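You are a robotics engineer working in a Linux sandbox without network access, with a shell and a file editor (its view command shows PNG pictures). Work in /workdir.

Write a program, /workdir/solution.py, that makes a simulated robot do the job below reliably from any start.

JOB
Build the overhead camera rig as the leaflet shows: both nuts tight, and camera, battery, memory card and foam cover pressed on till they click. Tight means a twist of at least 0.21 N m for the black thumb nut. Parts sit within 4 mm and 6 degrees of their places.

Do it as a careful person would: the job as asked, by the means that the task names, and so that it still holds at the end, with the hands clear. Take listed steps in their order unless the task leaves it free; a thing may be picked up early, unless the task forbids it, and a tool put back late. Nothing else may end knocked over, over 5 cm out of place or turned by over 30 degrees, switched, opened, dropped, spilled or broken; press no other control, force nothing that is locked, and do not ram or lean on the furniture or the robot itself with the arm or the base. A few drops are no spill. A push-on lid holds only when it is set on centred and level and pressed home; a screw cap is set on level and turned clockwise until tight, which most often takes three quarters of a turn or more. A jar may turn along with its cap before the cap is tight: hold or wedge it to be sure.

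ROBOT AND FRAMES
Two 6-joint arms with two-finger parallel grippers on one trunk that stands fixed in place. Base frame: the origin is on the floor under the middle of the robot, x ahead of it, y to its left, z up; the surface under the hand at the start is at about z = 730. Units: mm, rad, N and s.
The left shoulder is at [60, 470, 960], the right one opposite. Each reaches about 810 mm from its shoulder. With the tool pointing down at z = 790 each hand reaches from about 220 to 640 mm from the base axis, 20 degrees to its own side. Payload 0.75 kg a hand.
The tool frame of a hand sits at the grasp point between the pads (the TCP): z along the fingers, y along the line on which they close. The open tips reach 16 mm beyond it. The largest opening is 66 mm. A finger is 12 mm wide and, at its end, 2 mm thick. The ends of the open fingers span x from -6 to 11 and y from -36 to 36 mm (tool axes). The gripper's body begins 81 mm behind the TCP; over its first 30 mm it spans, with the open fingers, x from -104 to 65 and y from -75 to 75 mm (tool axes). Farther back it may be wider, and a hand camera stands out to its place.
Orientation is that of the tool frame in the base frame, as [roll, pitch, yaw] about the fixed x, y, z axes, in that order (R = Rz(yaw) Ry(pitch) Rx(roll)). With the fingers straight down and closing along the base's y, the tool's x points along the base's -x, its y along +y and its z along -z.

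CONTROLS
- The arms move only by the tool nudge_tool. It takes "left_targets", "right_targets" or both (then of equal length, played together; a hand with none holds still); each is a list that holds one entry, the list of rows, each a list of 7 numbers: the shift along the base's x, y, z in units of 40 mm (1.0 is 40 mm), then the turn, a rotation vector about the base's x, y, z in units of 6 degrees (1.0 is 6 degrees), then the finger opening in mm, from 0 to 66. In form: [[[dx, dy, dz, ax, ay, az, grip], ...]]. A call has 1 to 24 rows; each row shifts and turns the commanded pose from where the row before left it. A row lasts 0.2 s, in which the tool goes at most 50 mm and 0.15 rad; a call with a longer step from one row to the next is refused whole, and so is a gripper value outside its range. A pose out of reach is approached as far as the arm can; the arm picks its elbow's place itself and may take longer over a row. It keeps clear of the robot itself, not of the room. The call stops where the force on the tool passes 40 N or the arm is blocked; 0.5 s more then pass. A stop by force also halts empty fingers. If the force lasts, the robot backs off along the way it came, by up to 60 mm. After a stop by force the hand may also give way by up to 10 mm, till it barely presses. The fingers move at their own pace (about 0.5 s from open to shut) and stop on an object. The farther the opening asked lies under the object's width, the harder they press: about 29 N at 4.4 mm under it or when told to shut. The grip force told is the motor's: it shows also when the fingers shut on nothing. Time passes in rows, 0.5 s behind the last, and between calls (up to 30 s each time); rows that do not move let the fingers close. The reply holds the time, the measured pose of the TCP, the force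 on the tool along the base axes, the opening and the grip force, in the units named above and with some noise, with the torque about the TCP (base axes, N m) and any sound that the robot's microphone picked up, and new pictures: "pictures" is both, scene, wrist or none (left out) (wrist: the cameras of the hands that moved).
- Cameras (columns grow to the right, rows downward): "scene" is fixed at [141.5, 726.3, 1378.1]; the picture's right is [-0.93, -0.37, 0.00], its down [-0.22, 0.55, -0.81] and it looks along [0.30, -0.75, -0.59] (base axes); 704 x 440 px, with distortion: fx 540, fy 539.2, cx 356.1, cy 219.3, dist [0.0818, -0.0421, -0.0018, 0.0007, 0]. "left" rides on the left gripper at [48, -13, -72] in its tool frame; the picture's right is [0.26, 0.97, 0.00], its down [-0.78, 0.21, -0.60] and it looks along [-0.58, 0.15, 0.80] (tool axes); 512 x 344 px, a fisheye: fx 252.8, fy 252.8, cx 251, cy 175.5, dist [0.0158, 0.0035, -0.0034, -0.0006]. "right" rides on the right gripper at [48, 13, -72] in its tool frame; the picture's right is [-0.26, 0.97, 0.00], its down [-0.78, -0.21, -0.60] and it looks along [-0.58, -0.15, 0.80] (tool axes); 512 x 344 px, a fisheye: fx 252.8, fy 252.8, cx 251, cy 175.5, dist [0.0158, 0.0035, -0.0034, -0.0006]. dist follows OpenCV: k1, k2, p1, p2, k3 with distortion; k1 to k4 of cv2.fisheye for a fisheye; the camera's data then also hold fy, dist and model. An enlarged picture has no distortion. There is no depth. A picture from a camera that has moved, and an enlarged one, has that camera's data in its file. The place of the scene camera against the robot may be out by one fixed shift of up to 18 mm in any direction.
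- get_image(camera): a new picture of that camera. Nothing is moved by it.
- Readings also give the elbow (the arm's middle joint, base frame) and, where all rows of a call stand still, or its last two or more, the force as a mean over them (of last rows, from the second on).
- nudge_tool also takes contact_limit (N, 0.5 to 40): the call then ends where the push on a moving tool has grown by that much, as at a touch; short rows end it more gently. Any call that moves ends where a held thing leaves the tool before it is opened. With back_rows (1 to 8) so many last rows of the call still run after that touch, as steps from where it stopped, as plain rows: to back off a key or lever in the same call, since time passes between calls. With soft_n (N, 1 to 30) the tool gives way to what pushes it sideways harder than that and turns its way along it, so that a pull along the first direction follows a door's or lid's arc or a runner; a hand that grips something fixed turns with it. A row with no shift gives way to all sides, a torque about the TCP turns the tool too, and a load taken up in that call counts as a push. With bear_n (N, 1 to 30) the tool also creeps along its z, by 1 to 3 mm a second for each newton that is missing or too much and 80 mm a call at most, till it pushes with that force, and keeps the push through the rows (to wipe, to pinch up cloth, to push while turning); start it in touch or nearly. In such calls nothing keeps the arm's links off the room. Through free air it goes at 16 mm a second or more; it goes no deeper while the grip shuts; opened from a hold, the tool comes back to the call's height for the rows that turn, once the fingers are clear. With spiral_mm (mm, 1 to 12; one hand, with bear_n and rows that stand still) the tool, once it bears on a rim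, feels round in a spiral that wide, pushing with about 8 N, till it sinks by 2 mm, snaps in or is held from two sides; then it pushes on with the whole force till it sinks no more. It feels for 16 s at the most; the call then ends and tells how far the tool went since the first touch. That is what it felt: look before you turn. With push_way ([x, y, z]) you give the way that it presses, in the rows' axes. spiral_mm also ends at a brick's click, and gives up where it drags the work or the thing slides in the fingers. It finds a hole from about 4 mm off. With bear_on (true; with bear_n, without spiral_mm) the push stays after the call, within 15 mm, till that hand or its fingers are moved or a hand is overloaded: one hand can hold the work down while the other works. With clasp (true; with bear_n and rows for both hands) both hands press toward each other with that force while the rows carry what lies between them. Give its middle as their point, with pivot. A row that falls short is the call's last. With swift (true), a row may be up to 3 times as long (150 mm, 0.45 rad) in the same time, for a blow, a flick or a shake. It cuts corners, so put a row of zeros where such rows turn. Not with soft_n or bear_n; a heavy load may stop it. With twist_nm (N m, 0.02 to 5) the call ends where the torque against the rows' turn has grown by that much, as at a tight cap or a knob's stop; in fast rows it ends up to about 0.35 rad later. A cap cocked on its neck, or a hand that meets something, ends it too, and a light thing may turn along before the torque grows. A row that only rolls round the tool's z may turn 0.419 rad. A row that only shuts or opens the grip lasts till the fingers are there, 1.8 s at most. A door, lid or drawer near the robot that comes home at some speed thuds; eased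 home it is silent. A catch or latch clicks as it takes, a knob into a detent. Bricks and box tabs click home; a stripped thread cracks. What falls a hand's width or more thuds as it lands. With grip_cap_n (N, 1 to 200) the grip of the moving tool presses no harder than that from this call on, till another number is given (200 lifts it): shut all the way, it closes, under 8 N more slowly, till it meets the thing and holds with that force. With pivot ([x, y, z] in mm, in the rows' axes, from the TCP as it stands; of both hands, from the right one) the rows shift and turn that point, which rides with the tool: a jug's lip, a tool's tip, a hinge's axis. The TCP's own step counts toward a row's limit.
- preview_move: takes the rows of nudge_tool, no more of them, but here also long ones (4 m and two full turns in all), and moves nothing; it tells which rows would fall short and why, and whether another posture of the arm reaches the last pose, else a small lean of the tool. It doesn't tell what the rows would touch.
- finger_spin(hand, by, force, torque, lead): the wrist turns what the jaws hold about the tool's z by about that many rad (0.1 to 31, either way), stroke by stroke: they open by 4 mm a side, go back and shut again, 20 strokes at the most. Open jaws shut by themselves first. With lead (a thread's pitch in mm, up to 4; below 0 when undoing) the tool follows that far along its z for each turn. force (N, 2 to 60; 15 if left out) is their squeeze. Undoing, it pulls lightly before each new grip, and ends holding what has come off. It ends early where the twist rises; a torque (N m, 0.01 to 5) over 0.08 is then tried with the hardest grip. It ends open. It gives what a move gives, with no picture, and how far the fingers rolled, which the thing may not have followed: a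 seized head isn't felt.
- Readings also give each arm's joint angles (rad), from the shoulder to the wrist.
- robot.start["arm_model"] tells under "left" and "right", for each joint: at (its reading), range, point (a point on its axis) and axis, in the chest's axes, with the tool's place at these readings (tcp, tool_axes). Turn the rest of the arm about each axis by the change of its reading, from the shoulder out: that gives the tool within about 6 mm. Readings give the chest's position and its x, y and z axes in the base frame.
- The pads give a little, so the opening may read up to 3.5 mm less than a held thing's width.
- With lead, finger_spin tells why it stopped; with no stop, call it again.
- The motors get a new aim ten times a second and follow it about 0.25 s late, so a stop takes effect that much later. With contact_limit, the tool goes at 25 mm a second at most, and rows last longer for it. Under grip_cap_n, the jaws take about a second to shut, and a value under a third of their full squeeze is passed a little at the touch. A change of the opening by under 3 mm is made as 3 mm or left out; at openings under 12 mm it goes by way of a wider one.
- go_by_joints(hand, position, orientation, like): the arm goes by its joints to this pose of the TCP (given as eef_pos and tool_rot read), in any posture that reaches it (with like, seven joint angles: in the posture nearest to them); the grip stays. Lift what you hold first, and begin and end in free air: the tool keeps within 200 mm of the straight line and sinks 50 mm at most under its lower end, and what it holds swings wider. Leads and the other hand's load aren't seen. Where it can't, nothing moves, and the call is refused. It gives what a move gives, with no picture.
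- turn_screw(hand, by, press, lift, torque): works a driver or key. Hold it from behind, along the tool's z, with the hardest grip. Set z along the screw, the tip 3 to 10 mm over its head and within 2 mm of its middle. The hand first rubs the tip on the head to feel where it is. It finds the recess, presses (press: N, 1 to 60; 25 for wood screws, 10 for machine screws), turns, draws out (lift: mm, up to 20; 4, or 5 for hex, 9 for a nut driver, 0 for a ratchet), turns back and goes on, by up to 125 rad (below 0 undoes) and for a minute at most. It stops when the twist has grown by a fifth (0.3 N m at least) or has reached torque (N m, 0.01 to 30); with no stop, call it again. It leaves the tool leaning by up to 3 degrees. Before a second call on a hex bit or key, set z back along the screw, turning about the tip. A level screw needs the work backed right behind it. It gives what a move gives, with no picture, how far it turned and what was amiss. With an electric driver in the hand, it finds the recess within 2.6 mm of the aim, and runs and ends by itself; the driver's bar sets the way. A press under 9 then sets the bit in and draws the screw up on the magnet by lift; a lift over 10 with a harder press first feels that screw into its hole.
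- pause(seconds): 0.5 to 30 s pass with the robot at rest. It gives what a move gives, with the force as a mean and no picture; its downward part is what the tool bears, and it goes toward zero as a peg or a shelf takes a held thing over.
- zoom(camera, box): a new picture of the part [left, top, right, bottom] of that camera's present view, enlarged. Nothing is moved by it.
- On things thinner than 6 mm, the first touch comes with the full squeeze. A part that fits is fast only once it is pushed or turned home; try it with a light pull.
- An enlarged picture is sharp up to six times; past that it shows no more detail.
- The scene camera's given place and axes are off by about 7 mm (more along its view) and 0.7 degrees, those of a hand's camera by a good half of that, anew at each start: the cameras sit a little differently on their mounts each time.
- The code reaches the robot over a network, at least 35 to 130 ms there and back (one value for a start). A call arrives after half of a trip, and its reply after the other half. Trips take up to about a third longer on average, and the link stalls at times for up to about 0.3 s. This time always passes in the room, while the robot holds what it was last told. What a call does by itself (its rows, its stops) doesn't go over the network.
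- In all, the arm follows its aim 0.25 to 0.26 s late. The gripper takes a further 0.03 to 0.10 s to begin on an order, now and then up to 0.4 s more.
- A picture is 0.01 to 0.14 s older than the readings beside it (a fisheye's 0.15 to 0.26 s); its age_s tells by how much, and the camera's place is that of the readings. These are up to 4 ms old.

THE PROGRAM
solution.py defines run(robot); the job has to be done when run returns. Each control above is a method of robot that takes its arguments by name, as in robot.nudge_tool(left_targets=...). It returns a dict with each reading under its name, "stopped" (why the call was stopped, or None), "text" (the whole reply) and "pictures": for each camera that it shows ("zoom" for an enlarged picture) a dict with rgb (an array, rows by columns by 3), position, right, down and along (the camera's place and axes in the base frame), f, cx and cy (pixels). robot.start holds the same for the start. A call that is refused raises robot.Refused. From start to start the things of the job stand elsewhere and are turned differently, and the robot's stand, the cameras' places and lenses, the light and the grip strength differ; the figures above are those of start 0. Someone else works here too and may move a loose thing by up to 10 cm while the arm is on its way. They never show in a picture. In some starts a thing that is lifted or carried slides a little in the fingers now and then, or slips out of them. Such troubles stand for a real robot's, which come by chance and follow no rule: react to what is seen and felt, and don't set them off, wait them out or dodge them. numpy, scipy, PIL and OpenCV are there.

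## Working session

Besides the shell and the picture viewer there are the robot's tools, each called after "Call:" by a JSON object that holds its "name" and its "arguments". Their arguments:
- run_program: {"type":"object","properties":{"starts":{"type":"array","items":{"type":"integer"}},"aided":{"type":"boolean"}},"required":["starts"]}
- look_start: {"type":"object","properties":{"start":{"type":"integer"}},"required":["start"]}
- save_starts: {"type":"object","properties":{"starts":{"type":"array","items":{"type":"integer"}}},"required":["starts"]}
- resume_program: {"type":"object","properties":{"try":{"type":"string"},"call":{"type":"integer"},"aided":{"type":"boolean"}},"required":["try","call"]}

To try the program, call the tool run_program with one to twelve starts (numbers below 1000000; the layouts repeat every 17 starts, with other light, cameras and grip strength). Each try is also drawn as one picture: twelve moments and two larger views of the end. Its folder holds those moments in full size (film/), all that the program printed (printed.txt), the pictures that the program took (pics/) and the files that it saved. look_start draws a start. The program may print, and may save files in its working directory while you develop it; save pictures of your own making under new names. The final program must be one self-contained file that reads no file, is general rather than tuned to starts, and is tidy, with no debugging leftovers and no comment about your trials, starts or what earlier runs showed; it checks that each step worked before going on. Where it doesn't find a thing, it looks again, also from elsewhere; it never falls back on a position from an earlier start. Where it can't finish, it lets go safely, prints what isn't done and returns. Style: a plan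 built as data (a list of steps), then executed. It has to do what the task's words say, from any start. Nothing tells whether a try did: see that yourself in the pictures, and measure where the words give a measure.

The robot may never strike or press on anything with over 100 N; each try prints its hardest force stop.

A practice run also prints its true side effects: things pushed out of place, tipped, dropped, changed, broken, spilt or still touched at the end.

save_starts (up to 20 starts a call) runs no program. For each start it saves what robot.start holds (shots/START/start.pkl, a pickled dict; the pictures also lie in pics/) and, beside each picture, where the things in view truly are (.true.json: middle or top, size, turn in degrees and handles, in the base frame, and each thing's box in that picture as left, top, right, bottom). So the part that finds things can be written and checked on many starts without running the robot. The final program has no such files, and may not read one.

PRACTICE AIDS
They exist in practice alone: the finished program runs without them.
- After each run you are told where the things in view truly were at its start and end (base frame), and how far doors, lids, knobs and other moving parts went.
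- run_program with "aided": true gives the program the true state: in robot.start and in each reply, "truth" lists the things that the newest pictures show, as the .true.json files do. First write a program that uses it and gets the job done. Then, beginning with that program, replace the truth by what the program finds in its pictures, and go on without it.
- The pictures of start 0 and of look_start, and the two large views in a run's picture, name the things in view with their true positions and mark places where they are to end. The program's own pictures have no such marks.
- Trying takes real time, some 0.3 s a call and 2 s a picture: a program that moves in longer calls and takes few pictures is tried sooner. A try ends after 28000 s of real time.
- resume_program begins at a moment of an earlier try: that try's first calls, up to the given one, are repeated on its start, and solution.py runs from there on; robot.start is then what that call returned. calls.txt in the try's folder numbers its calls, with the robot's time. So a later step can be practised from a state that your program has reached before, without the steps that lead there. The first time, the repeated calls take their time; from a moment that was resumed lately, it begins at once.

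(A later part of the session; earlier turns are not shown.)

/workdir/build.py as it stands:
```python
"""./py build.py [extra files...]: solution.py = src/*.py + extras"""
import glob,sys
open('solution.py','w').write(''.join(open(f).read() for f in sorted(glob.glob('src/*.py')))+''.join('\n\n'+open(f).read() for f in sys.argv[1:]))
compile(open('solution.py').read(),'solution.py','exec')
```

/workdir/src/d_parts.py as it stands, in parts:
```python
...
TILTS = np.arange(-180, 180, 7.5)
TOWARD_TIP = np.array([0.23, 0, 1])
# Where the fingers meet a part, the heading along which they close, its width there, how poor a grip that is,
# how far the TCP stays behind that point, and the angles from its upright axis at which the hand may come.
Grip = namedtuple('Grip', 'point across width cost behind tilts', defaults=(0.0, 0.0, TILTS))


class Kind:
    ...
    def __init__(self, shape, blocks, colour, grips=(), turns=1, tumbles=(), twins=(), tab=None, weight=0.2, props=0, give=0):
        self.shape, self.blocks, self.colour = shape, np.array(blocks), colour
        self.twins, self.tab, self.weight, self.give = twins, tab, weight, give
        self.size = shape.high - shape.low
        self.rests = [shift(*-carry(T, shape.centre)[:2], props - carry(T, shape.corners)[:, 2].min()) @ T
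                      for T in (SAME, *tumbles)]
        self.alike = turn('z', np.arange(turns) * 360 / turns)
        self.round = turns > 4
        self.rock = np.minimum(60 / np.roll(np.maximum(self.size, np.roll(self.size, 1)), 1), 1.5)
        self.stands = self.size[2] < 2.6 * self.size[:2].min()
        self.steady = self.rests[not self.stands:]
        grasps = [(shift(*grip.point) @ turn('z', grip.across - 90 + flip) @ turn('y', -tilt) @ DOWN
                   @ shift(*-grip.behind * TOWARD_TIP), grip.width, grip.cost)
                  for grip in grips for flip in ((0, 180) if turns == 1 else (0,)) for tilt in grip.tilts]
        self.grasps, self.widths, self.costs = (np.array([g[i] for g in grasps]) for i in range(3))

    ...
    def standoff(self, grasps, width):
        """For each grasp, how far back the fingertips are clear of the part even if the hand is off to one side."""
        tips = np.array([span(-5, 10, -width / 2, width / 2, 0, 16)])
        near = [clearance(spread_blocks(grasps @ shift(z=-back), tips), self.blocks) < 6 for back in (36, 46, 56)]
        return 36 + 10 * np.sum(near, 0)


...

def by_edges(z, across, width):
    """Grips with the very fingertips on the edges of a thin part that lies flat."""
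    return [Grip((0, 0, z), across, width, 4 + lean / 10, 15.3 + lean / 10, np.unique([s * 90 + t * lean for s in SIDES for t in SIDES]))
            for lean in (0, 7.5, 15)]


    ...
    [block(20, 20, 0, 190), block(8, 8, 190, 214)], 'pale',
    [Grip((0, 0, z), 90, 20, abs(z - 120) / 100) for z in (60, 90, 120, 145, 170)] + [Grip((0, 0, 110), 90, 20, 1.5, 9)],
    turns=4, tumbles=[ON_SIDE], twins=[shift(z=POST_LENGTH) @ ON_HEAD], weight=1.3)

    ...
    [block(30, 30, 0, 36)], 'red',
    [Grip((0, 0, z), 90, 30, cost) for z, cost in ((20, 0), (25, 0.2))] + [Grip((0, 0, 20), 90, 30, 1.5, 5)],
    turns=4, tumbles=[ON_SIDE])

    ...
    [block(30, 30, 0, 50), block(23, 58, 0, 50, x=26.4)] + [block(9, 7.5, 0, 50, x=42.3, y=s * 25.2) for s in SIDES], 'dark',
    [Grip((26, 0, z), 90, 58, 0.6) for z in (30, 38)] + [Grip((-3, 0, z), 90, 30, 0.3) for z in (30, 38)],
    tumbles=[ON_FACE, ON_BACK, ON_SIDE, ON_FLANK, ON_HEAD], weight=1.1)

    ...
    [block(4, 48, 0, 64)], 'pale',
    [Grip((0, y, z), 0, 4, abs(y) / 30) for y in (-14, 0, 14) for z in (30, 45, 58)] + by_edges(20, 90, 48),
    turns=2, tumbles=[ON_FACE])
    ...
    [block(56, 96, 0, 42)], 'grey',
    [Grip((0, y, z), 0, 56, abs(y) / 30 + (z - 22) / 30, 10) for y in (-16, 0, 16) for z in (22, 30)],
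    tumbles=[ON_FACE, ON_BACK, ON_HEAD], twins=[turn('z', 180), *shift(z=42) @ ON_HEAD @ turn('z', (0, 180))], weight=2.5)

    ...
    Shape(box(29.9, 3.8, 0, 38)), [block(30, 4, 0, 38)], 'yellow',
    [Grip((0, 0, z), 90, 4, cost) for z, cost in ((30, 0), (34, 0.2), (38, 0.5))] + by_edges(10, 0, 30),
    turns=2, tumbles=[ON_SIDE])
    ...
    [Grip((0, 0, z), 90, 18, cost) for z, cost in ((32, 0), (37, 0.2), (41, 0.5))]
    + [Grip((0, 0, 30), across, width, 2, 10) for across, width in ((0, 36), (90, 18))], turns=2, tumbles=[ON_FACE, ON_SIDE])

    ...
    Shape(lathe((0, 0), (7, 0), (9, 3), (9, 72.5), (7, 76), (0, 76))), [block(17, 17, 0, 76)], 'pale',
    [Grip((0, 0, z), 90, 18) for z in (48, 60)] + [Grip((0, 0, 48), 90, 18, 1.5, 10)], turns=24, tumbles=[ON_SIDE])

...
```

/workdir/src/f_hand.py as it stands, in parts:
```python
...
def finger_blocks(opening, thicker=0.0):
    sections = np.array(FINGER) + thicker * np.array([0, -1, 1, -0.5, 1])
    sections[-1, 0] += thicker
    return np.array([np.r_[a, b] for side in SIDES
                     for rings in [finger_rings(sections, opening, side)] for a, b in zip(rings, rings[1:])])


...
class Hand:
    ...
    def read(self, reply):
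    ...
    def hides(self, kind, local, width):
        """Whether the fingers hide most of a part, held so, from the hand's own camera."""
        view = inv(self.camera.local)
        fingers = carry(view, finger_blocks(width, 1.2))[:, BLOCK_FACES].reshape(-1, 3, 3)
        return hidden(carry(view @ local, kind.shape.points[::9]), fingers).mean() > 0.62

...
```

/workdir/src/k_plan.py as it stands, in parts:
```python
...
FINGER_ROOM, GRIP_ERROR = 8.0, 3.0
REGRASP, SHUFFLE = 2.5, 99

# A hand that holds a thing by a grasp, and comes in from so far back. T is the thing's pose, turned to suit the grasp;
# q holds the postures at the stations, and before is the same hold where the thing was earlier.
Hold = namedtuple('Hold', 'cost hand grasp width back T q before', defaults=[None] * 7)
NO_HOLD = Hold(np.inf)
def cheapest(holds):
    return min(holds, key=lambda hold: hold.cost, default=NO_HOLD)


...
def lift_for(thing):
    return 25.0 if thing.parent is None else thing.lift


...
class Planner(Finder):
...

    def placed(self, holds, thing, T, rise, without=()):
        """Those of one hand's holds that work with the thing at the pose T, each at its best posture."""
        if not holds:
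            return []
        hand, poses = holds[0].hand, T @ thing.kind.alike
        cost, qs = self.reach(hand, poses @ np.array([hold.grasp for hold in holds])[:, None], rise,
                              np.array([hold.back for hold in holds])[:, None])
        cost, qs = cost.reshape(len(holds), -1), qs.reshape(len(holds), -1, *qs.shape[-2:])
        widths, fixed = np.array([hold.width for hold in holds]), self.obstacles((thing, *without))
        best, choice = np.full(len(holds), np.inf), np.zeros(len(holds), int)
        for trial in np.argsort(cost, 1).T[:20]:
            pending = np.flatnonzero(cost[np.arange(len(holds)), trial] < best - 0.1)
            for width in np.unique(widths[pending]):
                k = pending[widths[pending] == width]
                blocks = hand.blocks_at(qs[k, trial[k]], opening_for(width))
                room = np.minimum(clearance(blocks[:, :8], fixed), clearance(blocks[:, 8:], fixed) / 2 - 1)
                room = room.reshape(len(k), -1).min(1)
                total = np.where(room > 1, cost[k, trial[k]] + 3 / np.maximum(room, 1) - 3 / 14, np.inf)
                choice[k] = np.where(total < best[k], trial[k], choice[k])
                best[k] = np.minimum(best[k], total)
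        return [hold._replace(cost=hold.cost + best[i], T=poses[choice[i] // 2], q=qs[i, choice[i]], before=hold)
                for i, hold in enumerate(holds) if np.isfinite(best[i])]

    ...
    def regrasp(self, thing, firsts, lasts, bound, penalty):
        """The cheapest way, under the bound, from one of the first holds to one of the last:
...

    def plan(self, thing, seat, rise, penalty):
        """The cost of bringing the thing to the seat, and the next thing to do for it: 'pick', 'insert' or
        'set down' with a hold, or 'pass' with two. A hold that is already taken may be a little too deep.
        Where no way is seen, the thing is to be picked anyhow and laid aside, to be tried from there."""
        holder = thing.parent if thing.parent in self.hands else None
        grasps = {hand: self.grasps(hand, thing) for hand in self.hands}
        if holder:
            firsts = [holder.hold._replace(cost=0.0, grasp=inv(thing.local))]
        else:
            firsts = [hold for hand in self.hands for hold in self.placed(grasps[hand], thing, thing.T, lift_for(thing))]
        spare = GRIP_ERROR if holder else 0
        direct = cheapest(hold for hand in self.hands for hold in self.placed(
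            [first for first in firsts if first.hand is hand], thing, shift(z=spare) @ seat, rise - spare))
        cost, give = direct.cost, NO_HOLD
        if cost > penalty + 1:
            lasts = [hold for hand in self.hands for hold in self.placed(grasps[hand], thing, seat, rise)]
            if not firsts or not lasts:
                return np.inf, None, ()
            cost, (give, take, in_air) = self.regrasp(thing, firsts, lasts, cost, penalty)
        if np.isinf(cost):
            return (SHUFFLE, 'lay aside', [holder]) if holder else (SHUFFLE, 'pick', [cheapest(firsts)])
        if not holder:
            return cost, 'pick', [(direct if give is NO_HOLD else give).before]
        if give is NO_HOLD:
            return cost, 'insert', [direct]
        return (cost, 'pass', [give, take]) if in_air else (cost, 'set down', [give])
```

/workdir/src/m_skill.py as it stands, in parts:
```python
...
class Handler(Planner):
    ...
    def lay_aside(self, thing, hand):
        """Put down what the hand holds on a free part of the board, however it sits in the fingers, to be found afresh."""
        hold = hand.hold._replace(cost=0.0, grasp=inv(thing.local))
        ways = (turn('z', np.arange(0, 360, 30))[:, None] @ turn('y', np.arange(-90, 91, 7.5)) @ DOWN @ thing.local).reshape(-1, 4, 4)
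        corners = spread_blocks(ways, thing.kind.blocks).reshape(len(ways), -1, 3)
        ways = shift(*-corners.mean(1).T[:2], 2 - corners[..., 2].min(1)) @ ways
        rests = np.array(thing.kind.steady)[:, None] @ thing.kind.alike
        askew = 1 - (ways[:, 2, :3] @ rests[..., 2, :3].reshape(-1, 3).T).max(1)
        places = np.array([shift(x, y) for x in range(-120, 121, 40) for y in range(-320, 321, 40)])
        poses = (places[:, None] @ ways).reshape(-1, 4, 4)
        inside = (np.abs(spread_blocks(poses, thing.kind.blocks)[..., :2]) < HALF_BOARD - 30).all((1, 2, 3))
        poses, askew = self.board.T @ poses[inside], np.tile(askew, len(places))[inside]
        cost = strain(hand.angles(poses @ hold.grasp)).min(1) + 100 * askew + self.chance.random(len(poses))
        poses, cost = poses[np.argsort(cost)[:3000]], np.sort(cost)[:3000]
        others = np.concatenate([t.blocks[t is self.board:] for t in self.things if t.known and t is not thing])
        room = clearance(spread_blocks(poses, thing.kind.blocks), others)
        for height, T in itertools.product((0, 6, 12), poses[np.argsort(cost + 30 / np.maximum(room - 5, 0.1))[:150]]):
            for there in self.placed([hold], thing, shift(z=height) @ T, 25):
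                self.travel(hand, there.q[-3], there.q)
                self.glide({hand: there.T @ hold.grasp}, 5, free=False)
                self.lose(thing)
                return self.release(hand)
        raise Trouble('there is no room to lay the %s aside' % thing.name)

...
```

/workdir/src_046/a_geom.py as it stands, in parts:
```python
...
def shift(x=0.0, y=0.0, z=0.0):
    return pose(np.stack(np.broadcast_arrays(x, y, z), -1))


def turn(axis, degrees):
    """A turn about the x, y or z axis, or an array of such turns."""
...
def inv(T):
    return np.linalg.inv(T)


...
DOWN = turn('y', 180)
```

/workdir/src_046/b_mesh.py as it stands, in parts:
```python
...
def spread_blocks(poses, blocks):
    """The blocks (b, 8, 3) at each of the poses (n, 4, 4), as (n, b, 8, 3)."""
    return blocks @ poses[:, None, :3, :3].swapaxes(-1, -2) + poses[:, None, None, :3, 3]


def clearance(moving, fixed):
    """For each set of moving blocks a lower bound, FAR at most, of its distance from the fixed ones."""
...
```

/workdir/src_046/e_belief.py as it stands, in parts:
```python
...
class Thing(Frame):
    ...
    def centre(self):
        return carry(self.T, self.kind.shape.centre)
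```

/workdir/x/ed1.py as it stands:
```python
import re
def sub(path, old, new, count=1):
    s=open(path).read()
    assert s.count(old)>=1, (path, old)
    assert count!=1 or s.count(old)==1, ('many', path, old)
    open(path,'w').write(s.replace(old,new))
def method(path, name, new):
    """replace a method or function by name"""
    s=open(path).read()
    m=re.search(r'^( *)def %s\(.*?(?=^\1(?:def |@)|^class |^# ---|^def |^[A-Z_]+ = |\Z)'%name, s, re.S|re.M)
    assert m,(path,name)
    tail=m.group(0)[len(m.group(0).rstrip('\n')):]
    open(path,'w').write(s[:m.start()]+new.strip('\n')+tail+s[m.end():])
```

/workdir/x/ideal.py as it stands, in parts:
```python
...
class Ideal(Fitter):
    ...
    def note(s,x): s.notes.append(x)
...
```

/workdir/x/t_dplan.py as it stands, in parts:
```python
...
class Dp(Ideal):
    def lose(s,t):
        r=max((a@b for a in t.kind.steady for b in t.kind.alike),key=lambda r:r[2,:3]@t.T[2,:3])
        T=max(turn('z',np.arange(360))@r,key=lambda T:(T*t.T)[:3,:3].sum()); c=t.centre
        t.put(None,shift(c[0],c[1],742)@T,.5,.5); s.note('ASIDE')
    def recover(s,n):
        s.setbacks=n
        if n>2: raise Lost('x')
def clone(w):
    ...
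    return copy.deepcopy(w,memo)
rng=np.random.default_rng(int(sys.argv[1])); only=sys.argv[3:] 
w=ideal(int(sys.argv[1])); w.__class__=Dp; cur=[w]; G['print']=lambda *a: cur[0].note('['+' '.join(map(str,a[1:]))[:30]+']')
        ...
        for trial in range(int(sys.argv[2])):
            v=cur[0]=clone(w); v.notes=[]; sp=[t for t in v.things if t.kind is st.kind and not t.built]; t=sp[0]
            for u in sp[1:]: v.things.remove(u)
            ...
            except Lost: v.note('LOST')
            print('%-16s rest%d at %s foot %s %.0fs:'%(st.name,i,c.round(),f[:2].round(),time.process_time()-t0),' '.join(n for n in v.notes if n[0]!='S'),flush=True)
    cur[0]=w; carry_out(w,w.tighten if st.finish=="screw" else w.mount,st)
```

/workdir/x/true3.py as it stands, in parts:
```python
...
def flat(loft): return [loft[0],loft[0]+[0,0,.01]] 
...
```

```bash
cd /workdir && sed -i "s/^rng=np.random/pr=print; rng=np.random/; s/            print('%-16s/            pr('%-16s/" x/t_dplan.py && (timeout 560 ./py x/t_dplan.py 3 3 > x/o1.txt 2>&1 &) ; cd /workdir; timeout 560 ./py x/t_dplan.py 8 3 > x/o2.txt 2>&1; sleep 5; cat x/o1.txt x/o2.txt | cut -c1-150
```

```text
left post        rest0 at [553.  -7. 762.] foot [35. 63.] 1s: r-128 ~l90 c0.2
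left post        rest0 at [561. -23. 762.] foot [43. 47.] 1s: [no way is seen to bring the le] [no way is seen to bring the le] [no way is seen to bri
left post        rest0 at [517. -74. 762.] foot [-1. -4.] 0s: r75 c1.0
right post       rest0 at [547. -22. 762.] foot [29. 48.] 0s: r53 c0.1
right post       rest0 at [495. -25. 762.] foot [-23.  45.] 1s: l68 ~r45 c0.1
right post       rest0 at [ 553. -143.  762.] foot [ 35. -73.] 0s: r98 c0.4
left sleeve      rest0 at [ 530. -119.  770.] foot [ 12. -49.] 2s: r-30 _ l60 c0.3
left sleeve      rest0 at [ 510. -106.  770.] foot [ -8. -36.] 3s: r-30 _ l60 c0.3
left sleeve      rest0 at [498. -61. 770.] foot [-20.   9.] 3s: r-30 _ l60 c0.3
right sleeve     rest1 at [425. 243. 757.] foot [-93. 313.] 1s: [no way is seen to bring the ri] [no way is seen to bring the ri] [no way is seen to b
right sleeve     rest0 at [306. 191. 760.] foot [-212.  261.] 0s: r53 c0.6
right sleeve     rest0 at [471. -81. 770.] foot [-47. -11.] 2s: r-15 _ r53 c0.6
left light panel rest3 at [549. -97. 781.] foot [ 31. -27.] 1s: [no way is seen to bring the le] [no way is seen to bring the le] [no way is seen to b
left light panel rest1 at [528. 234. 773.] foot [ 10. 304.] 1s: l83 c0.2
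left light panel rest2 at [342. 148. 773.] foot [-176.  218.] 2s: l-52 _ l38 c0.3
right light panel rest3 at [ 449. -156.  771.] foot [-69. -86.] 1s: [no way is seen to bring the ri] [no way is seen to bring the ri] [no way is seen 
right light panel rest0 at [546. -75. 777.] foot [28. -5.] 1s: r15 _ r45 c0.1
right light panel rest4 at [ 420. -258.  771.] foot [ -98. -188.] 1s: [no way is seen to bring the ri] [no way is seen to bring the ri] [no way is see
left diffuser    rest0 at [ 388. -249.  744.] foot [-130. -179.] 1s: [no way is seen to bring the le] [no way is seen to bring the le] [no way is seen
left diffuser    rest0 at [469. 229. 744.] foot [-49. 299.] 1s: l90 c1.1
left diffuser    rest0 at [516. -73. 754.] foot [-2. -3.] 2s: r-75 ~l53 c0.7
right diffuser   rest0 at [445. 172. 744.] foot [-73. 242.] 2s: l-90 ~r60 c0.5
right diffuser   rest0 at [327. 147. 744.] foot [-191.  217.] 2s: l-90 ~r60 c0.5
right diffuser   rest0 at [ 407. -298.  744.] foot [-111. -228.] 3s: r-90 ASIDE r83 c1.0
left nut         rest2 at [490. -48. 767.] foot [-28.  22.] 4s: [no way is seen to bring the le] [no way is seen to bring the le] [no way is seen to b
left nut         rest2 at [324.   1. 757.] foot [-194.   71.] 1s: l83 c0.3
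left nut         rest1 at [ 377. -164.  750.] foot [-141.  -94.] 3s: r135 ~l-37 c0.2
right nut        rest1 at [ 537. -331.  750.] foot [  19. -261.] 24s: r180 ASIDE r180 ASIDE r180 ASIDE r180 ASIDE [no way is seen to bring the ri] r18
right nut        rest2 at [ 414. -187.  757.] foot [-104. -117.] 3s: [no way is seen to bring the ri] [no way is seen to bring the ri] [no way is seen
right nut        rest2 at [ 553. -278.  757.] foot [  35. -208.] 1s: r68 c0.2
lens             rest1 at [493. 163. 776.] foot [-25. 233.] 2s: l-45 _ r38 c0.4
lens             rest2 at [ 318. -354.  770.] foot [-200. -284.] 3s: r75 _ r-37 c0.4
lens             rest2 at [ 316. -305.  770.] foot [-202. -235.] 2s: r-52 _ r-37 c0.4
camera           rest1 at [469. -13. 780.] foot [-49.  57.] 2s: [no way is seen to bring the ca] [no way is seen to bring the ca] [no way is seen to b
camera           rest3 at [408. 154. 763.] foot [-110.  224.] 3s: l-142 ~r38 c0.2
camera           rest3 at [ 462. -376.  763.] foot [ -56. -306.] 2s: r172 ~l60 c1.0
memory card      rest0 at [ 474. -216.  754.] foot [ -44. -146.] 0s: [no way is seen to bring the me] [no way is seen to bring the me] [no way is seen
memory card      rest0 at [ 314. -301.  744.] foot [-204. -231.] 1s: r-97 ~l75 c0.6
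memory card      rest0 at [ 316. -342.  744.] foot [-202. -272.] 1s: r-97 ~l75 c0.6
battery          rest0 at [ 468. -413.  763.] foot [ -50. -343.] 0s: r-52 c0.2
battery          rest2 at [ 304. -246.  751.] foot [-214. -176.] 4s: r53 c1.1
battery          rest0 at [458. 233. 763.] foot [-60. 303.] 1s: l8 _ r-45 c0.2
microphone       rest0 at [526. 285. 751.] foot [  8. 355.] 3s: l-135 ~r38 c0.1
microphone       rest0 at [ 450. -320.  751.] foot [ -68. -250.] 1s: r90 c0.2
microphone       rest0 at [ 505. -395.  751.] foot [ -13. -325.] 1s: r90 c0.2
foam cover       rest0 at [ 566. -151.  770.] foot [ 48. -81.] 3s: [no way is seen to bring the fo] [no way is seen to bring the fo] [no way is seen t
foam cover       rest0 at [501. 143. 760.] foot [-17. 213.] 4s: l-37 _ r-37 c0.1
foam cover       rest1 at [ 394. -399.  759.] foot [-124. -329.] 1s: r53 c0.1
left post        rest0 at [ 479. -186.  762.] foot [ -50. -155.] 1s: [no way is seen to bring the le] [no way is seen to bring the le] [no way is seen
left post        rest0 at [ 400. -374.  752.] foot [-130. -343.] 2s: r-120 ~l75 c0.2
left post        rest0 at [575. -26. 762.] foot [46.  4.] 1s: [no way is seen to bring the le] [no way is seen to bring the le] [no way is seen to bri
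right post       rest0 at [484. 163. 752.] foot [-46. 194.] 1s: [no way is seen to bring the ri] [no way is seen to bring the ri] [no way is seen to b
right post       rest0 at [ 416. -345.  752.] foot [-114. -314.] 1s: r90 c0.2
right post       rest0 at [530.  -5. 762.] foot [ 1. 25.] 1s: r-120 ASIDE r90 c0.2
left sleeve      rest0 at [484.  49. 770.] foot [-45.  80.] 0s: l-52 c1.3
left sleeve      rest1 at [ 497. -255.  757.] foot [ -32. -224.] 3s: r-37 _ l-52 c1.3
left sleeve      rest1 at [379. 174. 757.] foot [-151.  204.] 2s: l-105 ASIDE l75 c0.4
right sleeve     rest0 at [626. -59. 760.] foot [ 97. -29.] 1s: [no way is seen to bring the ri] [no way is seen to bring the ri] [no way is seen to b
right sleeve     rest1 at [614.  63. 757.] foot [84. 93.] 1s: [no way is seen to bring the ri] [no way is seen to bring the ri] [no way is seen to bri
right sleeve     rest1 at [ 441. -316.  757.] foot [ -89. -286.] 1s: [no way is seen to bring the ri] [no way is seen to bring the ri] [no way is seen
left light panel rest0 at [529.  30. 777.] foot [-0. 60.] 1s: r30 ~l75 c0.2
left light panel rest2 at [519.  50. 783.] foot [-10.  80.] 1s: r-135 ~l60 c0.2
left light panel rest0 at [ 376. -233.  767.] foot [-153. -203.] 1s: r38 _ l45 c0.2
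right light panel rest1 at [496.   9. 783.] foot [-33.  39.] 3s: l135 ~r45 c0.2
right light panel rest3 at [ 370. -209.  771.] foot [-159. -179.] 1s: [no way is seen to bring the ri] [no way is seen to bring the ri] [no way is see
right light panel rest0 at [ 394. -344.  767.] foot [-136. -313.] 2s: r-23 _ r45 c0.2
left diffuser    rest0 at [490. 192. 744.] foot [-39. 223.] 1s: l75 c1.0
left diffuser    rest0 at [557. -69. 754.] foot [ 28. -39.] 1s: [no way is seen to bring the le] [no way is seen to bring the le] [no way is seen to b
left diffuser    rest0 at [543. -26. 754.] foot [13.  4.] 1s: [no way is seen to bring the le] [no way is seen to bring the le] [no way is seen to bri
right diffuser   rest0 at [ 509. -132.  754.] foot [ -20. -101.] 1s: [no way is seen to bring the ri] [no way is seen to bring the ri] [no way is seen
right diffuser   rest0 at [509. 197. 744.] foot [-20. 227.] 2s: l75 ~r45 c1.3
right diffuser   rest0 at [363. -11. 744.] foot [-166.   19.] 1s: [no way is seen to bring the ri] [no way is seen to bring the ri] [no way is seen to
left nut         rest0 at [446. 192. 750.] foot [-84. 222.] 1s: l-23 c0.2
left nut         rest0 at [543.  16. 760.] foot [14. 47.] 10s: r-45 _ l-30 c0.2
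left nut         rest0 at [439. -35. 750.] foot [-90.  -5.] 7s: r0 _ l-23 c0.2
right nut        rest1 at [616. 163. 750.] foot [ 87. 193.] 2s: [no way is seen to bring the ri] [no way is seen to bring the ri] [no way is seen to b
right nut        rest2 at [553. 242. 757.] foot [ 23. 273.] 7s: l-120 ~r-15 c0.2
right nut        rest1 at [ 409. -273.  750.] foot [-120. -243.] 23s: r180 ASIDE r180 ASIDE r180 ASIDE r180 ASIDE [no way is seen to bring the ri] r18
lens             rest3 at [541.  19. 780.] foot [11. 49.] 3s: r-135 ~l-68 c0.9
lens             rest0 at [401. -94. 773.] foot [-128.  -64.] 2s: r0 _ r-45 c0.5
lens             rest1 at [ 466. -103.  776.] foot [-63. -73.] 1s: r-45 c0.5
camera           rest3 at [514. -97. 773.] foot [-15. -67.] 2s: [no way is seen to bring the ca] [no way is seen to bring the ca] [no way is seen to b
camera           rest1 at [546.  49. 780.] foot [17. 79.] 2s: [no way is seen to bring the ca] [no way is seen to bring the ca] [no way is seen to bri
camera           rest2 at [580.  28. 780.] foot [50. 59.] 2s: [no way is seen to bring the ca] [no way is seen to bring the ca] [no way is seen to bri
memory card      rest0 at [506. 256. 744.] foot [-23. 286.] 2s: l-97 ~r68 c0.5
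memory card      rest0 at [577. 209. 744.] foot [ 48. 239.] 1s: l-105 ~r68 c0.5
memory card      rest0 at [ 469. -303.  744.] foot [ -60. -272.] 2s: r-97 ~l68 c0.4
battery          rest2 at [ 581. -374.  751.] foot [  51. -344.] 3s: r45 c1.4
battery          rest2 at [375. 220. 751.] foot [-154.  250.] 3s: l68 c2.9
battery          rest1 at [429. 226. 760.] foot [-100.  257.] 6s: l-90 ASIDE l45 _ r-45 c0.4
microphone       rest0 at [ 419. -312.  751.] foot [-110. -282.] 1s: r90 c0.2
microphone       rest0 at [ 480. -105.  761.] foot [-49. -75.] 1s: r-52 c0.2
microphone       rest0 at [561. -11. 761.] foot [32. 19.] 2s: [no way is seen to bring the mi] [no way is seen to bring the mi] [no way is seen to bri
foam cover       rest2 at [ 395. -303.  760.] foot [-135. -272.] 2s: r135 ASIDE r45 c0.2
foam cover       rest0 at [ 580. -329.  760.] foot [  50. -299.] 1s: r-45 c0.2
foam cover       rest1 at [ 400. -384.  759.] foot [-130. -354.] 1s: r45 c0.2
```

```bash
cd /workdir && cat > x/ed2.py <<'E'
exec(open('x/ed1.py').read())
P='src/d_parts.py'
sub(P,'''# Where the fingers meet a part, the heading along which they close, its width there, how poor a grip that is,
# how far the TCP stays behind that point, and the angles from its upright axis at which the hand may come.
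Grip = namedtuple('Grip', 'point across width cost behind tilts', defaults=(0.0, 0.0, TILTS))
''','''# Where the fingers meet a part, the heading along which they close (or from end to end), its width there,
# how poor a grip that is, how far the TCP stays behind that point, and the angles from which the hand may come.
Grip = namedtuple('Grip', 'point across width cost behind tilts', defaults=(0.0, 0.0, TILTS))
ENDS = None
# The cost of a grip that only serves to get a tumbled part off the board.
MAKESHIFT = 4.0
''')
sub(P,'''        grasps = [(shift(*grip.point) @ turn('z', grip.across - 90 + flip) @ turn('y', -tilt) @ DOWN
                   @ shift(*-grip.behind * TOWARD_TIP), grip.width, grip.cost)
                  for grip in grips for flip in ((0, 180) if turns == 1 else (0,)) for tilt in grip.tilts]
''','''        grasps = [(shift(*grip.point) @ (turn('x', 90) if grip.across is ENDS else turn('z', grip.across - 90)) @ turn('z', flip)
                   @ turn('y', -tilt) @ DOWN @ shift(*-grip.behind * TOWARD_TIP), grip.width, grip.cost)
                  for grip in grips for flip in ((0, 180) if turns == 1 or grip.across is ENDS else (0,)) for tilt in grip.tilts]
''')
method(P,'by_edges','''
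def makeshift(across, width, *points, behind=11):
    return [Grip(point, across, width, MAKESHIFT, behind, TILTS[::2]) for point in points]


def by_edges(across, width, *points):
    """Grips with the very fingertips on the edges of a thin part that lies flat."""
    return [Grip(point, across, width, MAKESHIFT + abs(lean) / 10, 15.3 + abs(lean) / 10, np.arange(-180, 180, 90) + lean)
            for point in points for lean in (0, 7.5, -7.5, 15, -15, 25, -25)]
''')
sub(P," + [Grip((0, 0, 110), 90, 20, 1.5, 9)],"," + [Grip((0, 0, 110), 90, 20, 1.5, 9)]\n    + makeshift(90, 20, *[(0, 0, z) for z in (30, 60, 90, 140, 170)]),")
sub(P," + [Grip((0, 0, 20), 90, 30, 1.5, 5)],"," + [Grip((0, 0, 20), 90, 30, 1.5, 5)]\n    + makeshift(90, 30, (0, 0, 18), behind=17) + makeshift(ENDS, 36, (13, 0, 18), behind=4),")
sub(P," + [Grip((-3, 0, z), 90, 30, 0.3) for z in (30, 38)],"," + [Grip((-3, 0, z), 90, 30, 0.3) for z in (30, 38)]\n    + makeshift(ENDS, 50, (26, 0, 25), (26, 15, 25), (26, -15, 25)) + makeshift(90, 58, (26, 0, 25)) + makeshift(90, 30, (-3, 0, 25)),")
sub(P," + by_edges(20, 90, 48),","\n    + by_edges(90, 48, (0, 0, 14), (0, 0, 32), (0, 0, 50)),")
sub(P," + by_edges(10, 0, 30),","\n    + by_edges(0, 30, (0, 0, 10), (0, 0, 28)) + by_edges(ENDS, 38, (0, 0, 19)),")
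sub(P,"for y in (-16, 0, 16) for z in (22, 30)],","for y in (-16, 0, 16) for z in (22, 30)]\n    + makeshift(ENDS, 42, (8, 0, 21), (-8, 0, 21)) + makeshift(0, 56, (0, 30, 21), (0, -30, 21)),")
sub(P,"((0, 36), (90, 18))], turns=2,","((0, 36), (90, 18))] + makeshift(ENDS, 42, (0, 0, 21)),\n    turns=2,")
sub(P," + [Grip((0, 0, 48), 90, 18, 1.5, 10)], turns=24,"," + [Grip((0, 0, 48), 90, 18, 1.5, 10)] + makeshift(90, 18, (0, 0, 12), (0, 0, 66)),\n    turns=24,")
K='src/k_plan.py'
sub(K,'''# A hand that holds a thing by a grasp, and comes in from so far back. T is the thing's pose, turned to suit the grasp;
# q holds the postures at the stations, and before is the same hold where the thing was earlier.
Hold = namedtuple('Hold', 'cost hand grasp width back T q before', defaults=[None] * 7)''','''# A hand that holds a thing by a grasp, firm or makeshift, and comes in from so far back. T is the thing's pose, turned
# to suit the grasp; q holds the postures at the stations, and before is the same hold where the thing was earlier.
Hold = namedtuple('Hold', 'cost hand grasp width back firm T q before', defaults=[None] * 8)''')
method(K,'grasps','''
    def grasps(self, hand, thing, makeshifts=False):
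        """The holds, not yet placed anywhere, that leave the thing itself clear of the gripper.
        After setbacks their costs are shaken, so that other ones get a turn."""
        kind, holds = thing.kind, []
        usable = (kind.costs < MAKESHIFT) | makeshifts
        for width in np.unique(kind.widths[usable]):
            k = np.flatnonzero((kind.widths == width) & usable)
            tool = np.concatenate([finger_blocks(width + 4), hand.body])
            room = np.min([clearance(spread_blocks(kind.grasps[k] @ shift(z=-back), tool), kind.blocks) for back in (0, 20, 40)], 0)
            k = k[room > 1]
            for cost, grasp, back in zip(kind.costs[k], kind.grasps[k], kind.standoff(kind.grasps[k], width)):
                extra = 0.8 * hand.hides(kind, inv(grasp), width) + self.chance.uniform(0, 0.5 * max(self.setbacks - 1, 0))
                holds.append(Hold(cost + extra, hand, grasp, width, back, cost < MAKESHIFT))
        return holds
''')
sub(K,"grasps = {hand: self.grasps(hand, thing) for hand in self.hands}","grasps = {hand: self.grasps(hand, thing, self.setbacks > 0) for hand in self.hands}")
sub(K,"[first for first in firsts if first.hand is hand]","[first for first in firsts if first.hand is hand and first.firm]")
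sub(K,"lasts = [hold for hand in self.hands for hold in self.placed(grasps[hand], thing, seat, rise)]","lasts = [hold for hand in self.hands for hold in self.placed([h for h in grasps[hand] if h.firm], thing, seat, rise)]")
sub(K,'''            return (SHUFFLE, 'lay aside', [holder]) if holder else (SHUFFLE, 'pick', [cheapest(firsts)])
''','''            anyhow = min(firsts, key=lambda hold: hold.cost + self.chance.uniform(0, 4))
            return (SHUFFLE, 'lay aside', [holder]) if holder else (SHUFFLE, 'pick', [anyhow])
''')
M='src/m_skill.py'
sub(M,"+ 100 * askew + self.chance.random(len(poses))","+ 100 * askew + np.abs(poses[:, 1, 3]) / 150\n        cost += self.chance.random(len(poses))")
sub('x/t_dplan.py',"s.setbacks=n\n","s.setbacks=n+s.__dict__.get('base',0)\n")
sub('x/t_dplan.py',"v.notes=[];","v.notes=[]; v.base=1;")
sub('x/t_dplan.py',"if n>2:","if n>0:")
sub('x/t_dplan.py',"s.note('ASIDE')","s.note('ASIDE%d'%t.centre[1])")
E
./py x/ed2.py && ./py build.py && (timeout 560 ./py x/t_dplan.py 3 4 > x/o1.txt 2>&1 &) ; cd /workdir; timeout 560 ./py x/t_dplan.py 8 4 > x/o2.txt 2>&1; sleep 15; cat x/o1.txt x/o2.txt | wc -l; cat x/o1.txt x/o2.txt | grep -E "LOST|ASIDE|Error|line" | sed 's/\[no way.*\]//' | cut -c1-150
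```

```text
128
left sleeve      rest0 at [ 566. -194.  770.] foot [  48. -124.] 0s:  LOST
right sleeve     rest1 at [ 372. -275.  757.] foot [-146. -205.] 3s: r90 ASIDE-309 r60 c0.2
left light panel rest1 at [508.  -2. 783.] foot [-10.  68.] 8s: r90 ASIDE-310 r53 _ l45 c0.2
right light panel rest3 at [469. -13. 781.] foot [-49.  57.] 0s:  LOST
left diffuser    rest0 at [530.  13. 754.] foot [12. 83.] 0s:  LOST
left diffuser    rest0 at [ 313. -237.  744.] foot [-205. -167.] 5s: r-90 ASIDE-310 r-90 ~l60 c0.5
right diffuser   rest0 at [ 566. -151.  754.] foot [ 48. -81.] 0s:  LOST
right diffuser   rest0 at [547. -66. 754.] foot [29.  4.] 0s:  LOST
right nut        rest2 at [542. 168. 757.] foot [ 24. 238.] 1s:  LOST
microphone       rest0 at [ 561. -108.  761.] foot [ 43. -38.] 2s: r45 ASIDE-270 r90 c0.2
left post        rest0 at [484. 163. 752.] foot [-46. 194.] 4s: l105 ASIDE139 l-90 ASIDE221 l105 ASIDE221 l75 ASIDE221  LOST
right post       rest0 at [530.  -5. 762.] foot [ 1. 25.] 2s: r-120 ASIDE-259 r90 c0.2
right sleeve     rest0 at [ 615. -140.  760.] foot [  85. -110.] 0s:  LOST
left light panel rest4 at [369. 189. 771.] foot [-160.  219.] 8s: l90 ASIDE209 l90 ASIDE208 l90 ASIDE214 l90 ASIDE230  LOST
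left light panel rest3 at [512. -24. 781.] foot [-18.   7.] 5s: l90 ASIDE208 l90 ASIDE220 l-45 _ l38 c0.3
left light panel rest3 at [ 509. -132.  781.] foot [ -20. -101.] 0s:  LOST
left light panel rest4 at [509. 197. 771.] foot [-20. 227.] 7s: l90 ASIDE209 l90 ASIDE214 l90 ASIDE208 l90 ASIDE208  LOST
right light panel rest3 at [ 496. -131.  781.] foot [ -33. -101.] 0s:  LOST
right light panel rest5 at [ 427. -242.  767.] foot [-103. -212.] 2s: r158 ASIDE-339 r68 c0.2
left diffuser    rest0 at [518. 297. 744.] foot [-11. 328.] 4s: l-90 ASIDE220 l90 ASIDE219 l90 ASIDE219 l-90 ASIDE220  LOST
left diffuser    rest0 at [514. -97. 754.] foot [-15. -67.] 0s:  LOST
left diffuser    rest0 at [ 478. -274.  744.] foot [ -52. -244.] 0s:  LOST
left diffuser    rest0 at [533. 344. 744.] foot [  3. 374.] 4s: l-82 ASIDE259 l90 ASIDE220 l90 ASIDE220 l90 ASIDE219  LOST
right diffuser   rest0 at [ 477. -241.  744.] foot [ -52. -211.] 0s:  LOST
left nut         rest1 at [618. -89. 750.] foot [ 89. -59.] 1s:  LOST
right nut        rest1 at [ 587. -251.  750.] foot [  57. -220.] 1s:  LOST
lens             rest1 at [618. 160. 776.] foot [ 89. 190.] 0s:  LOST
camera           rest0 at [552. -11. 773.] foot [23. 20.] 1s:  LOST
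memory card      rest0 at [546.  80. 754.] foot [ 16. 110.] 0s:  LOST
memory card      rest0 at [547.   7. 754.] foot [17. 37.] 0s:  LOST
memory card      rest0 at [ 629. -131.  744.] foot [  99. -100.] 0s:  LOST
battery          rest0 at [556.  12. 773.] foot [27. 42.] 0s:  LOST
battery          rest2 at [ 540. -274.  751.] foot [  11. -244.] 6s: r90 ASIDE-99 r60 c0.4
microphone       rest0 at [570.   9. 761.] foot [40. 39.] 1s:  LOST
microphone       rest0 at [ 631. -127.  751.] foot [102. -96.] 1s:  LOST
microphone       rest0 at [542. -89. 761.] foot [ 13. -58.] 1s:  LOST
foam cover       rest2 at [ 374. -364.  760.] foot [-155. -334.] 6s: r165 ASIDE-220 r135 ASIDE-260 r180 ASIDE-260 r135 ASIDE-220  LOST
foam cover       rest1 at [546. -56. 769.] foot [ 17. -26.] 1s:  LOST
foam cover       rest1 at [367. 242. 759.] foot [-163.  273.] 1s:  LOST
```

```bash
cd /workdir && cat > x/ed2.py <<'E'
exec(open('x/ed1.py').read())
K='src/k_plan.py'
method(K,'plan','''
    def plan(self, thing, seat, rise, penalty):
        """The cost of bringing the thing to the seat, and the next thing to do for it: 'pick', 'insert' or
        'set down' with a hold, or 'pass' with two. A hold that is already taken may be a little too deep.
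        Where one regrasp is not enough, the aim is any firm hold, and failing that to lay the thing aside."""
        holder = thing.parent if thing.parent in self.hands else None
        grasps = {hand: self.grasps(hand, thing, self.setbacks > 0) for hand in self.hands}
        firm = [hold for hand in self.hands for hold in grasps[hand] if hold.firm]

        def serving(holds, T, rise, without=()):
            return [hold for hand in self.hands for hold in self.placed([h for h in holds if h.hand is hand], thing, T, rise)]

        if holder:
            firsts = [holder.hold._replace(cost=0.0, grasp=inv(thing.local))]
        else:
            firsts = serving(sum(grasps.values(), []), thing.T, lift_for(thing))
        spare = GRIP_ERROR if holder else 0
        direct = cheapest(serving([first for first in firsts if first.firm], shift(z=spare) @ seat, rise - spare))
        cost, give = direct.cost, NO_HOLD
        if cost > penalty + 1:
            lasts = serving(firm, seat, rise)
            if not firsts or not lasts:
                return np.inf, None, ()
            cost, (give, take, in_air) = self.regrasp(thing, firsts, lasts, cost, penalty)
        if np.isinf(cost):
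            others = [hold._replace(cost=hold.cost + self.chance.random() + max(hold.grasp[2, 2], 0)) for hold in firm]
            cost, (give, take, in_air) = self.regrasp(thing, firsts, others, np.inf, DETOUR)
        if np.isinf(cost):
            anyhow = min(firsts, key=lambda hold: hold.cost + self.chance.uniform(0, 4))
            return (2 * DETOUR, 'lay aside', [holder]) if holder else (2 * DETOUR, 'pick', [anyhow])
        if not holder:
            return cost, 'pick', [(direct if give is NO_HOLD else give).before]
        if give is NO_HOLD:
            return cost, 'insert', [direct]
        return (cost, 'pass', [give, take]) if in_air else (cost, 'set down', [give])
'''.replace(', without=()',''))
sub(K,"REGRASP, SHUFFLE = 2.5, 99","REGRASP, DETOUR = 2.5, 50")
E
./py x/ed2.py && ./py build.py && (timeout 560 ./py x/t_dplan.py 12 4 > x/o1.txt 2>&1 &) ; cd /workdir; timeout 560 ./py x/t_dplan.py 8 4 > x/o2.txt 2>&1; sleep 15; cat x/o1.txt x/o2.txt | wc -l; cat x/o1.txt x/o2.txt | grep -E "LOST|ASIDE|Error|line|~.*~" | sed 's/\[no way.*\]//' | cut -c1-150
```

```text
128
left post        rest0 at [557.  54. 762.] foot [28. 85.] 3s: l60 ~r83 ~l-68 c0.2
right post       rest0 at [524. -36. 762.] foot [-5. -5.] 2s: r-112 ~l-30 ~r90 c0.1
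right post       rest0 at [ 586. -356.  752.] foot [  56. -325.] 3s: r-60 ~l90 ~r-60 c0.1
left sleeve      rest1 at [624. 166. 757.] foot [ 95. 196.] 0s:  LOST
right sleeve     rest1 at [623. 174. 757.] foot [ 94. 205.] 0s:  LOST
right light panel rest1 at [578.  12. 783.] foot [48. 42.] 0s:  LOST
right light panel rest5 at [566.  32. 777.] foot [37. 62.] 0s:  LOST
left diffuser    rest0 at [562. 302. 744.] foot [ 32. 332.] 10s: l-82 ~r23 ~l68 ~r45 ~l75 ~r90 ~l68 ~r98  LOST
left diffuser    rest0 at [ 443. -294.  744.] foot [ -86. -264.] 6s: r90 ~l-15 ~r105 ~l83 c0.3
left diffuser    rest0 at [473. 222. 744.] foot [-56. 252.] 6s: l90 ~r30 ~l53 ~r38 ~l75 c0.3
left diffuser    rest0 at [492. 280. 744.] foot [-38. 310.] 7s: l-90 ~r45 ~l75 ~r38 ~l75 c0.3
right diffuser   rest0 at [576.   7. 754.] foot [47. 38.] 0s:  LOST
right diffuser   rest0 at [533.  -3. 754.] foot [ 3. 27.] 5s: r-105 ~l-45 ASIDE140  LOST
right diffuser   rest0 at [ 444. -289.  744.] foot [ -85. -259.] 9s: r115 ~l30 ~r53 ~l-52 ~r53 ~l45 ~r68 ~l38  LOST
right nut        rest2 at [617. -31. 757.] foot [88. -1.] 1s:  LOST
lens             rest4 at [565.   8. 783.] foot [36. 38.] 1s:  LOST
lens             rest0 at [ 632. -115.  773.] foot [102. -84.] 1s:  LOST
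memory card      rest0 at [507. -22. 754.] foot [-23.   9.] 0s:  LOST
memory card      rest0 at [577. 168. 744.] foot [ 47. 199.] 9s: l90 ~r112 ASIDE-99 r-97 ~l60 c0.5
battery          rest1 at [ 583. -342.  760.] foot [  53. -311.] 27s: r90 ~l90 ASIDE180 l45 _ r-45 c0.4
battery          rest2 at [632. 158. 751.] foot [102. 188.] 0s:  LOST
microphone       rest0 at [632. -98. 751.] foot [102. -68.] 1s:  LOST
foam cover       rest1 at [540. -92. 769.] foot [ 10. -61.] 1s:  LOST
foam cover       rest2 at [575. -84. 770.] foot [ 45. -54.] 1s:  LOST
left post        rest0 at [484. 163. 752.] foot [-46. 194.] 3s: l-105 ~r75 ~l-52 c0.2
right post       rest0 at [530.  -5. 762.] foot [ 1. 25.] 2s: r-120 ~l53 ~r98 c0.2
right sleeve     rest0 at [ 615. -140.  760.] foot [  85. -110.] 0s:  LOST
left light panel rest4 at [369. 189. 771.] foot [-160.  219.] 10s: l90 ~r75 ~l15 _ l45 c0.2
left light panel rest3 at [ 509. -132.  781.] foot [ -20. -101.] 0s:  LOST
left light panel rest4 at [509. 197. 771.] foot [-20. 227.] 10s: l90 ~r75 ~l15 _ l38 c0.3
right light panel rest3 at [ 496. -131.  781.] foot [ -33. -101.] 0s:  LOST
left diffuser    rest0 at [518. 297. 744.] foot [-11. 328.] 7s: l90 ~r23 ~l75 ~r30 ~l83 c0.3
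left diffuser    rest0 at [514. -97. 754.] foot [-15. -67.] 0s:  LOST
left diffuser    rest0 at [ 478. -274.  744.] foot [ -52. -244.] 0s:  LOST
left diffuser    rest0 at [533. 344. 744.] foot [  3. 374.] 9s: l-90 ~r15 ~l68 ~r-37 ~l90 ~r30 ~l83 c0.3
right diffuser   rest0 at [ 477. -241.  744.] foot [ -52. -211.] 0s:  LOST
left nut         rest1 at [618. -89. 750.] foot [ 89. -59.] 1s:  LOST
right nut        rest1 at [ 587. -251.  750.] foot [  57. -220.] 1s:  LOST
lens             rest1 at [618. 160. 776.] foot [ 89. 190.] 1s:  LOST
camera           rest0 at [552. -11. 773.] foot [23. 20.] 1s:  LOST
memory card      rest0 at [546.  80. 754.] foot [ 16. 110.] 0s:  LOST
memory card      rest0 at [547.   7. 754.] foot [17. 37.] 0s:  LOST
memory card      rest0 at [ 629. -131.  744.] foot [  99. -100.] 0s:  LOST
battery          rest0 at [556.  12. 773.] foot [27. 42.] 0s:  LOST
battery          rest2 at [ 540. -274.  751.] foot [  11. -244.] 23s: r90 ~l105 ASIDE180 l45 _ r-45 c0.4
microphone       rest0 at [570.   9. 761.] foot [40. 39.] 1s:  LOST
microphone       rest0 at [ 631. -127.  751.] foot [102. -96.] 1s:  LOST
microphone       rest0 at [542. -89. 761.] foot [ 13. -58.] 1s:  LOST
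foam cover       rest1 at [546. -56. 769.] foot [ 17. -26.] 1s:  LOST
foam cover       rest1 at [367. 242. 759.] foot [-163.  273.] 1s:  LOST
```

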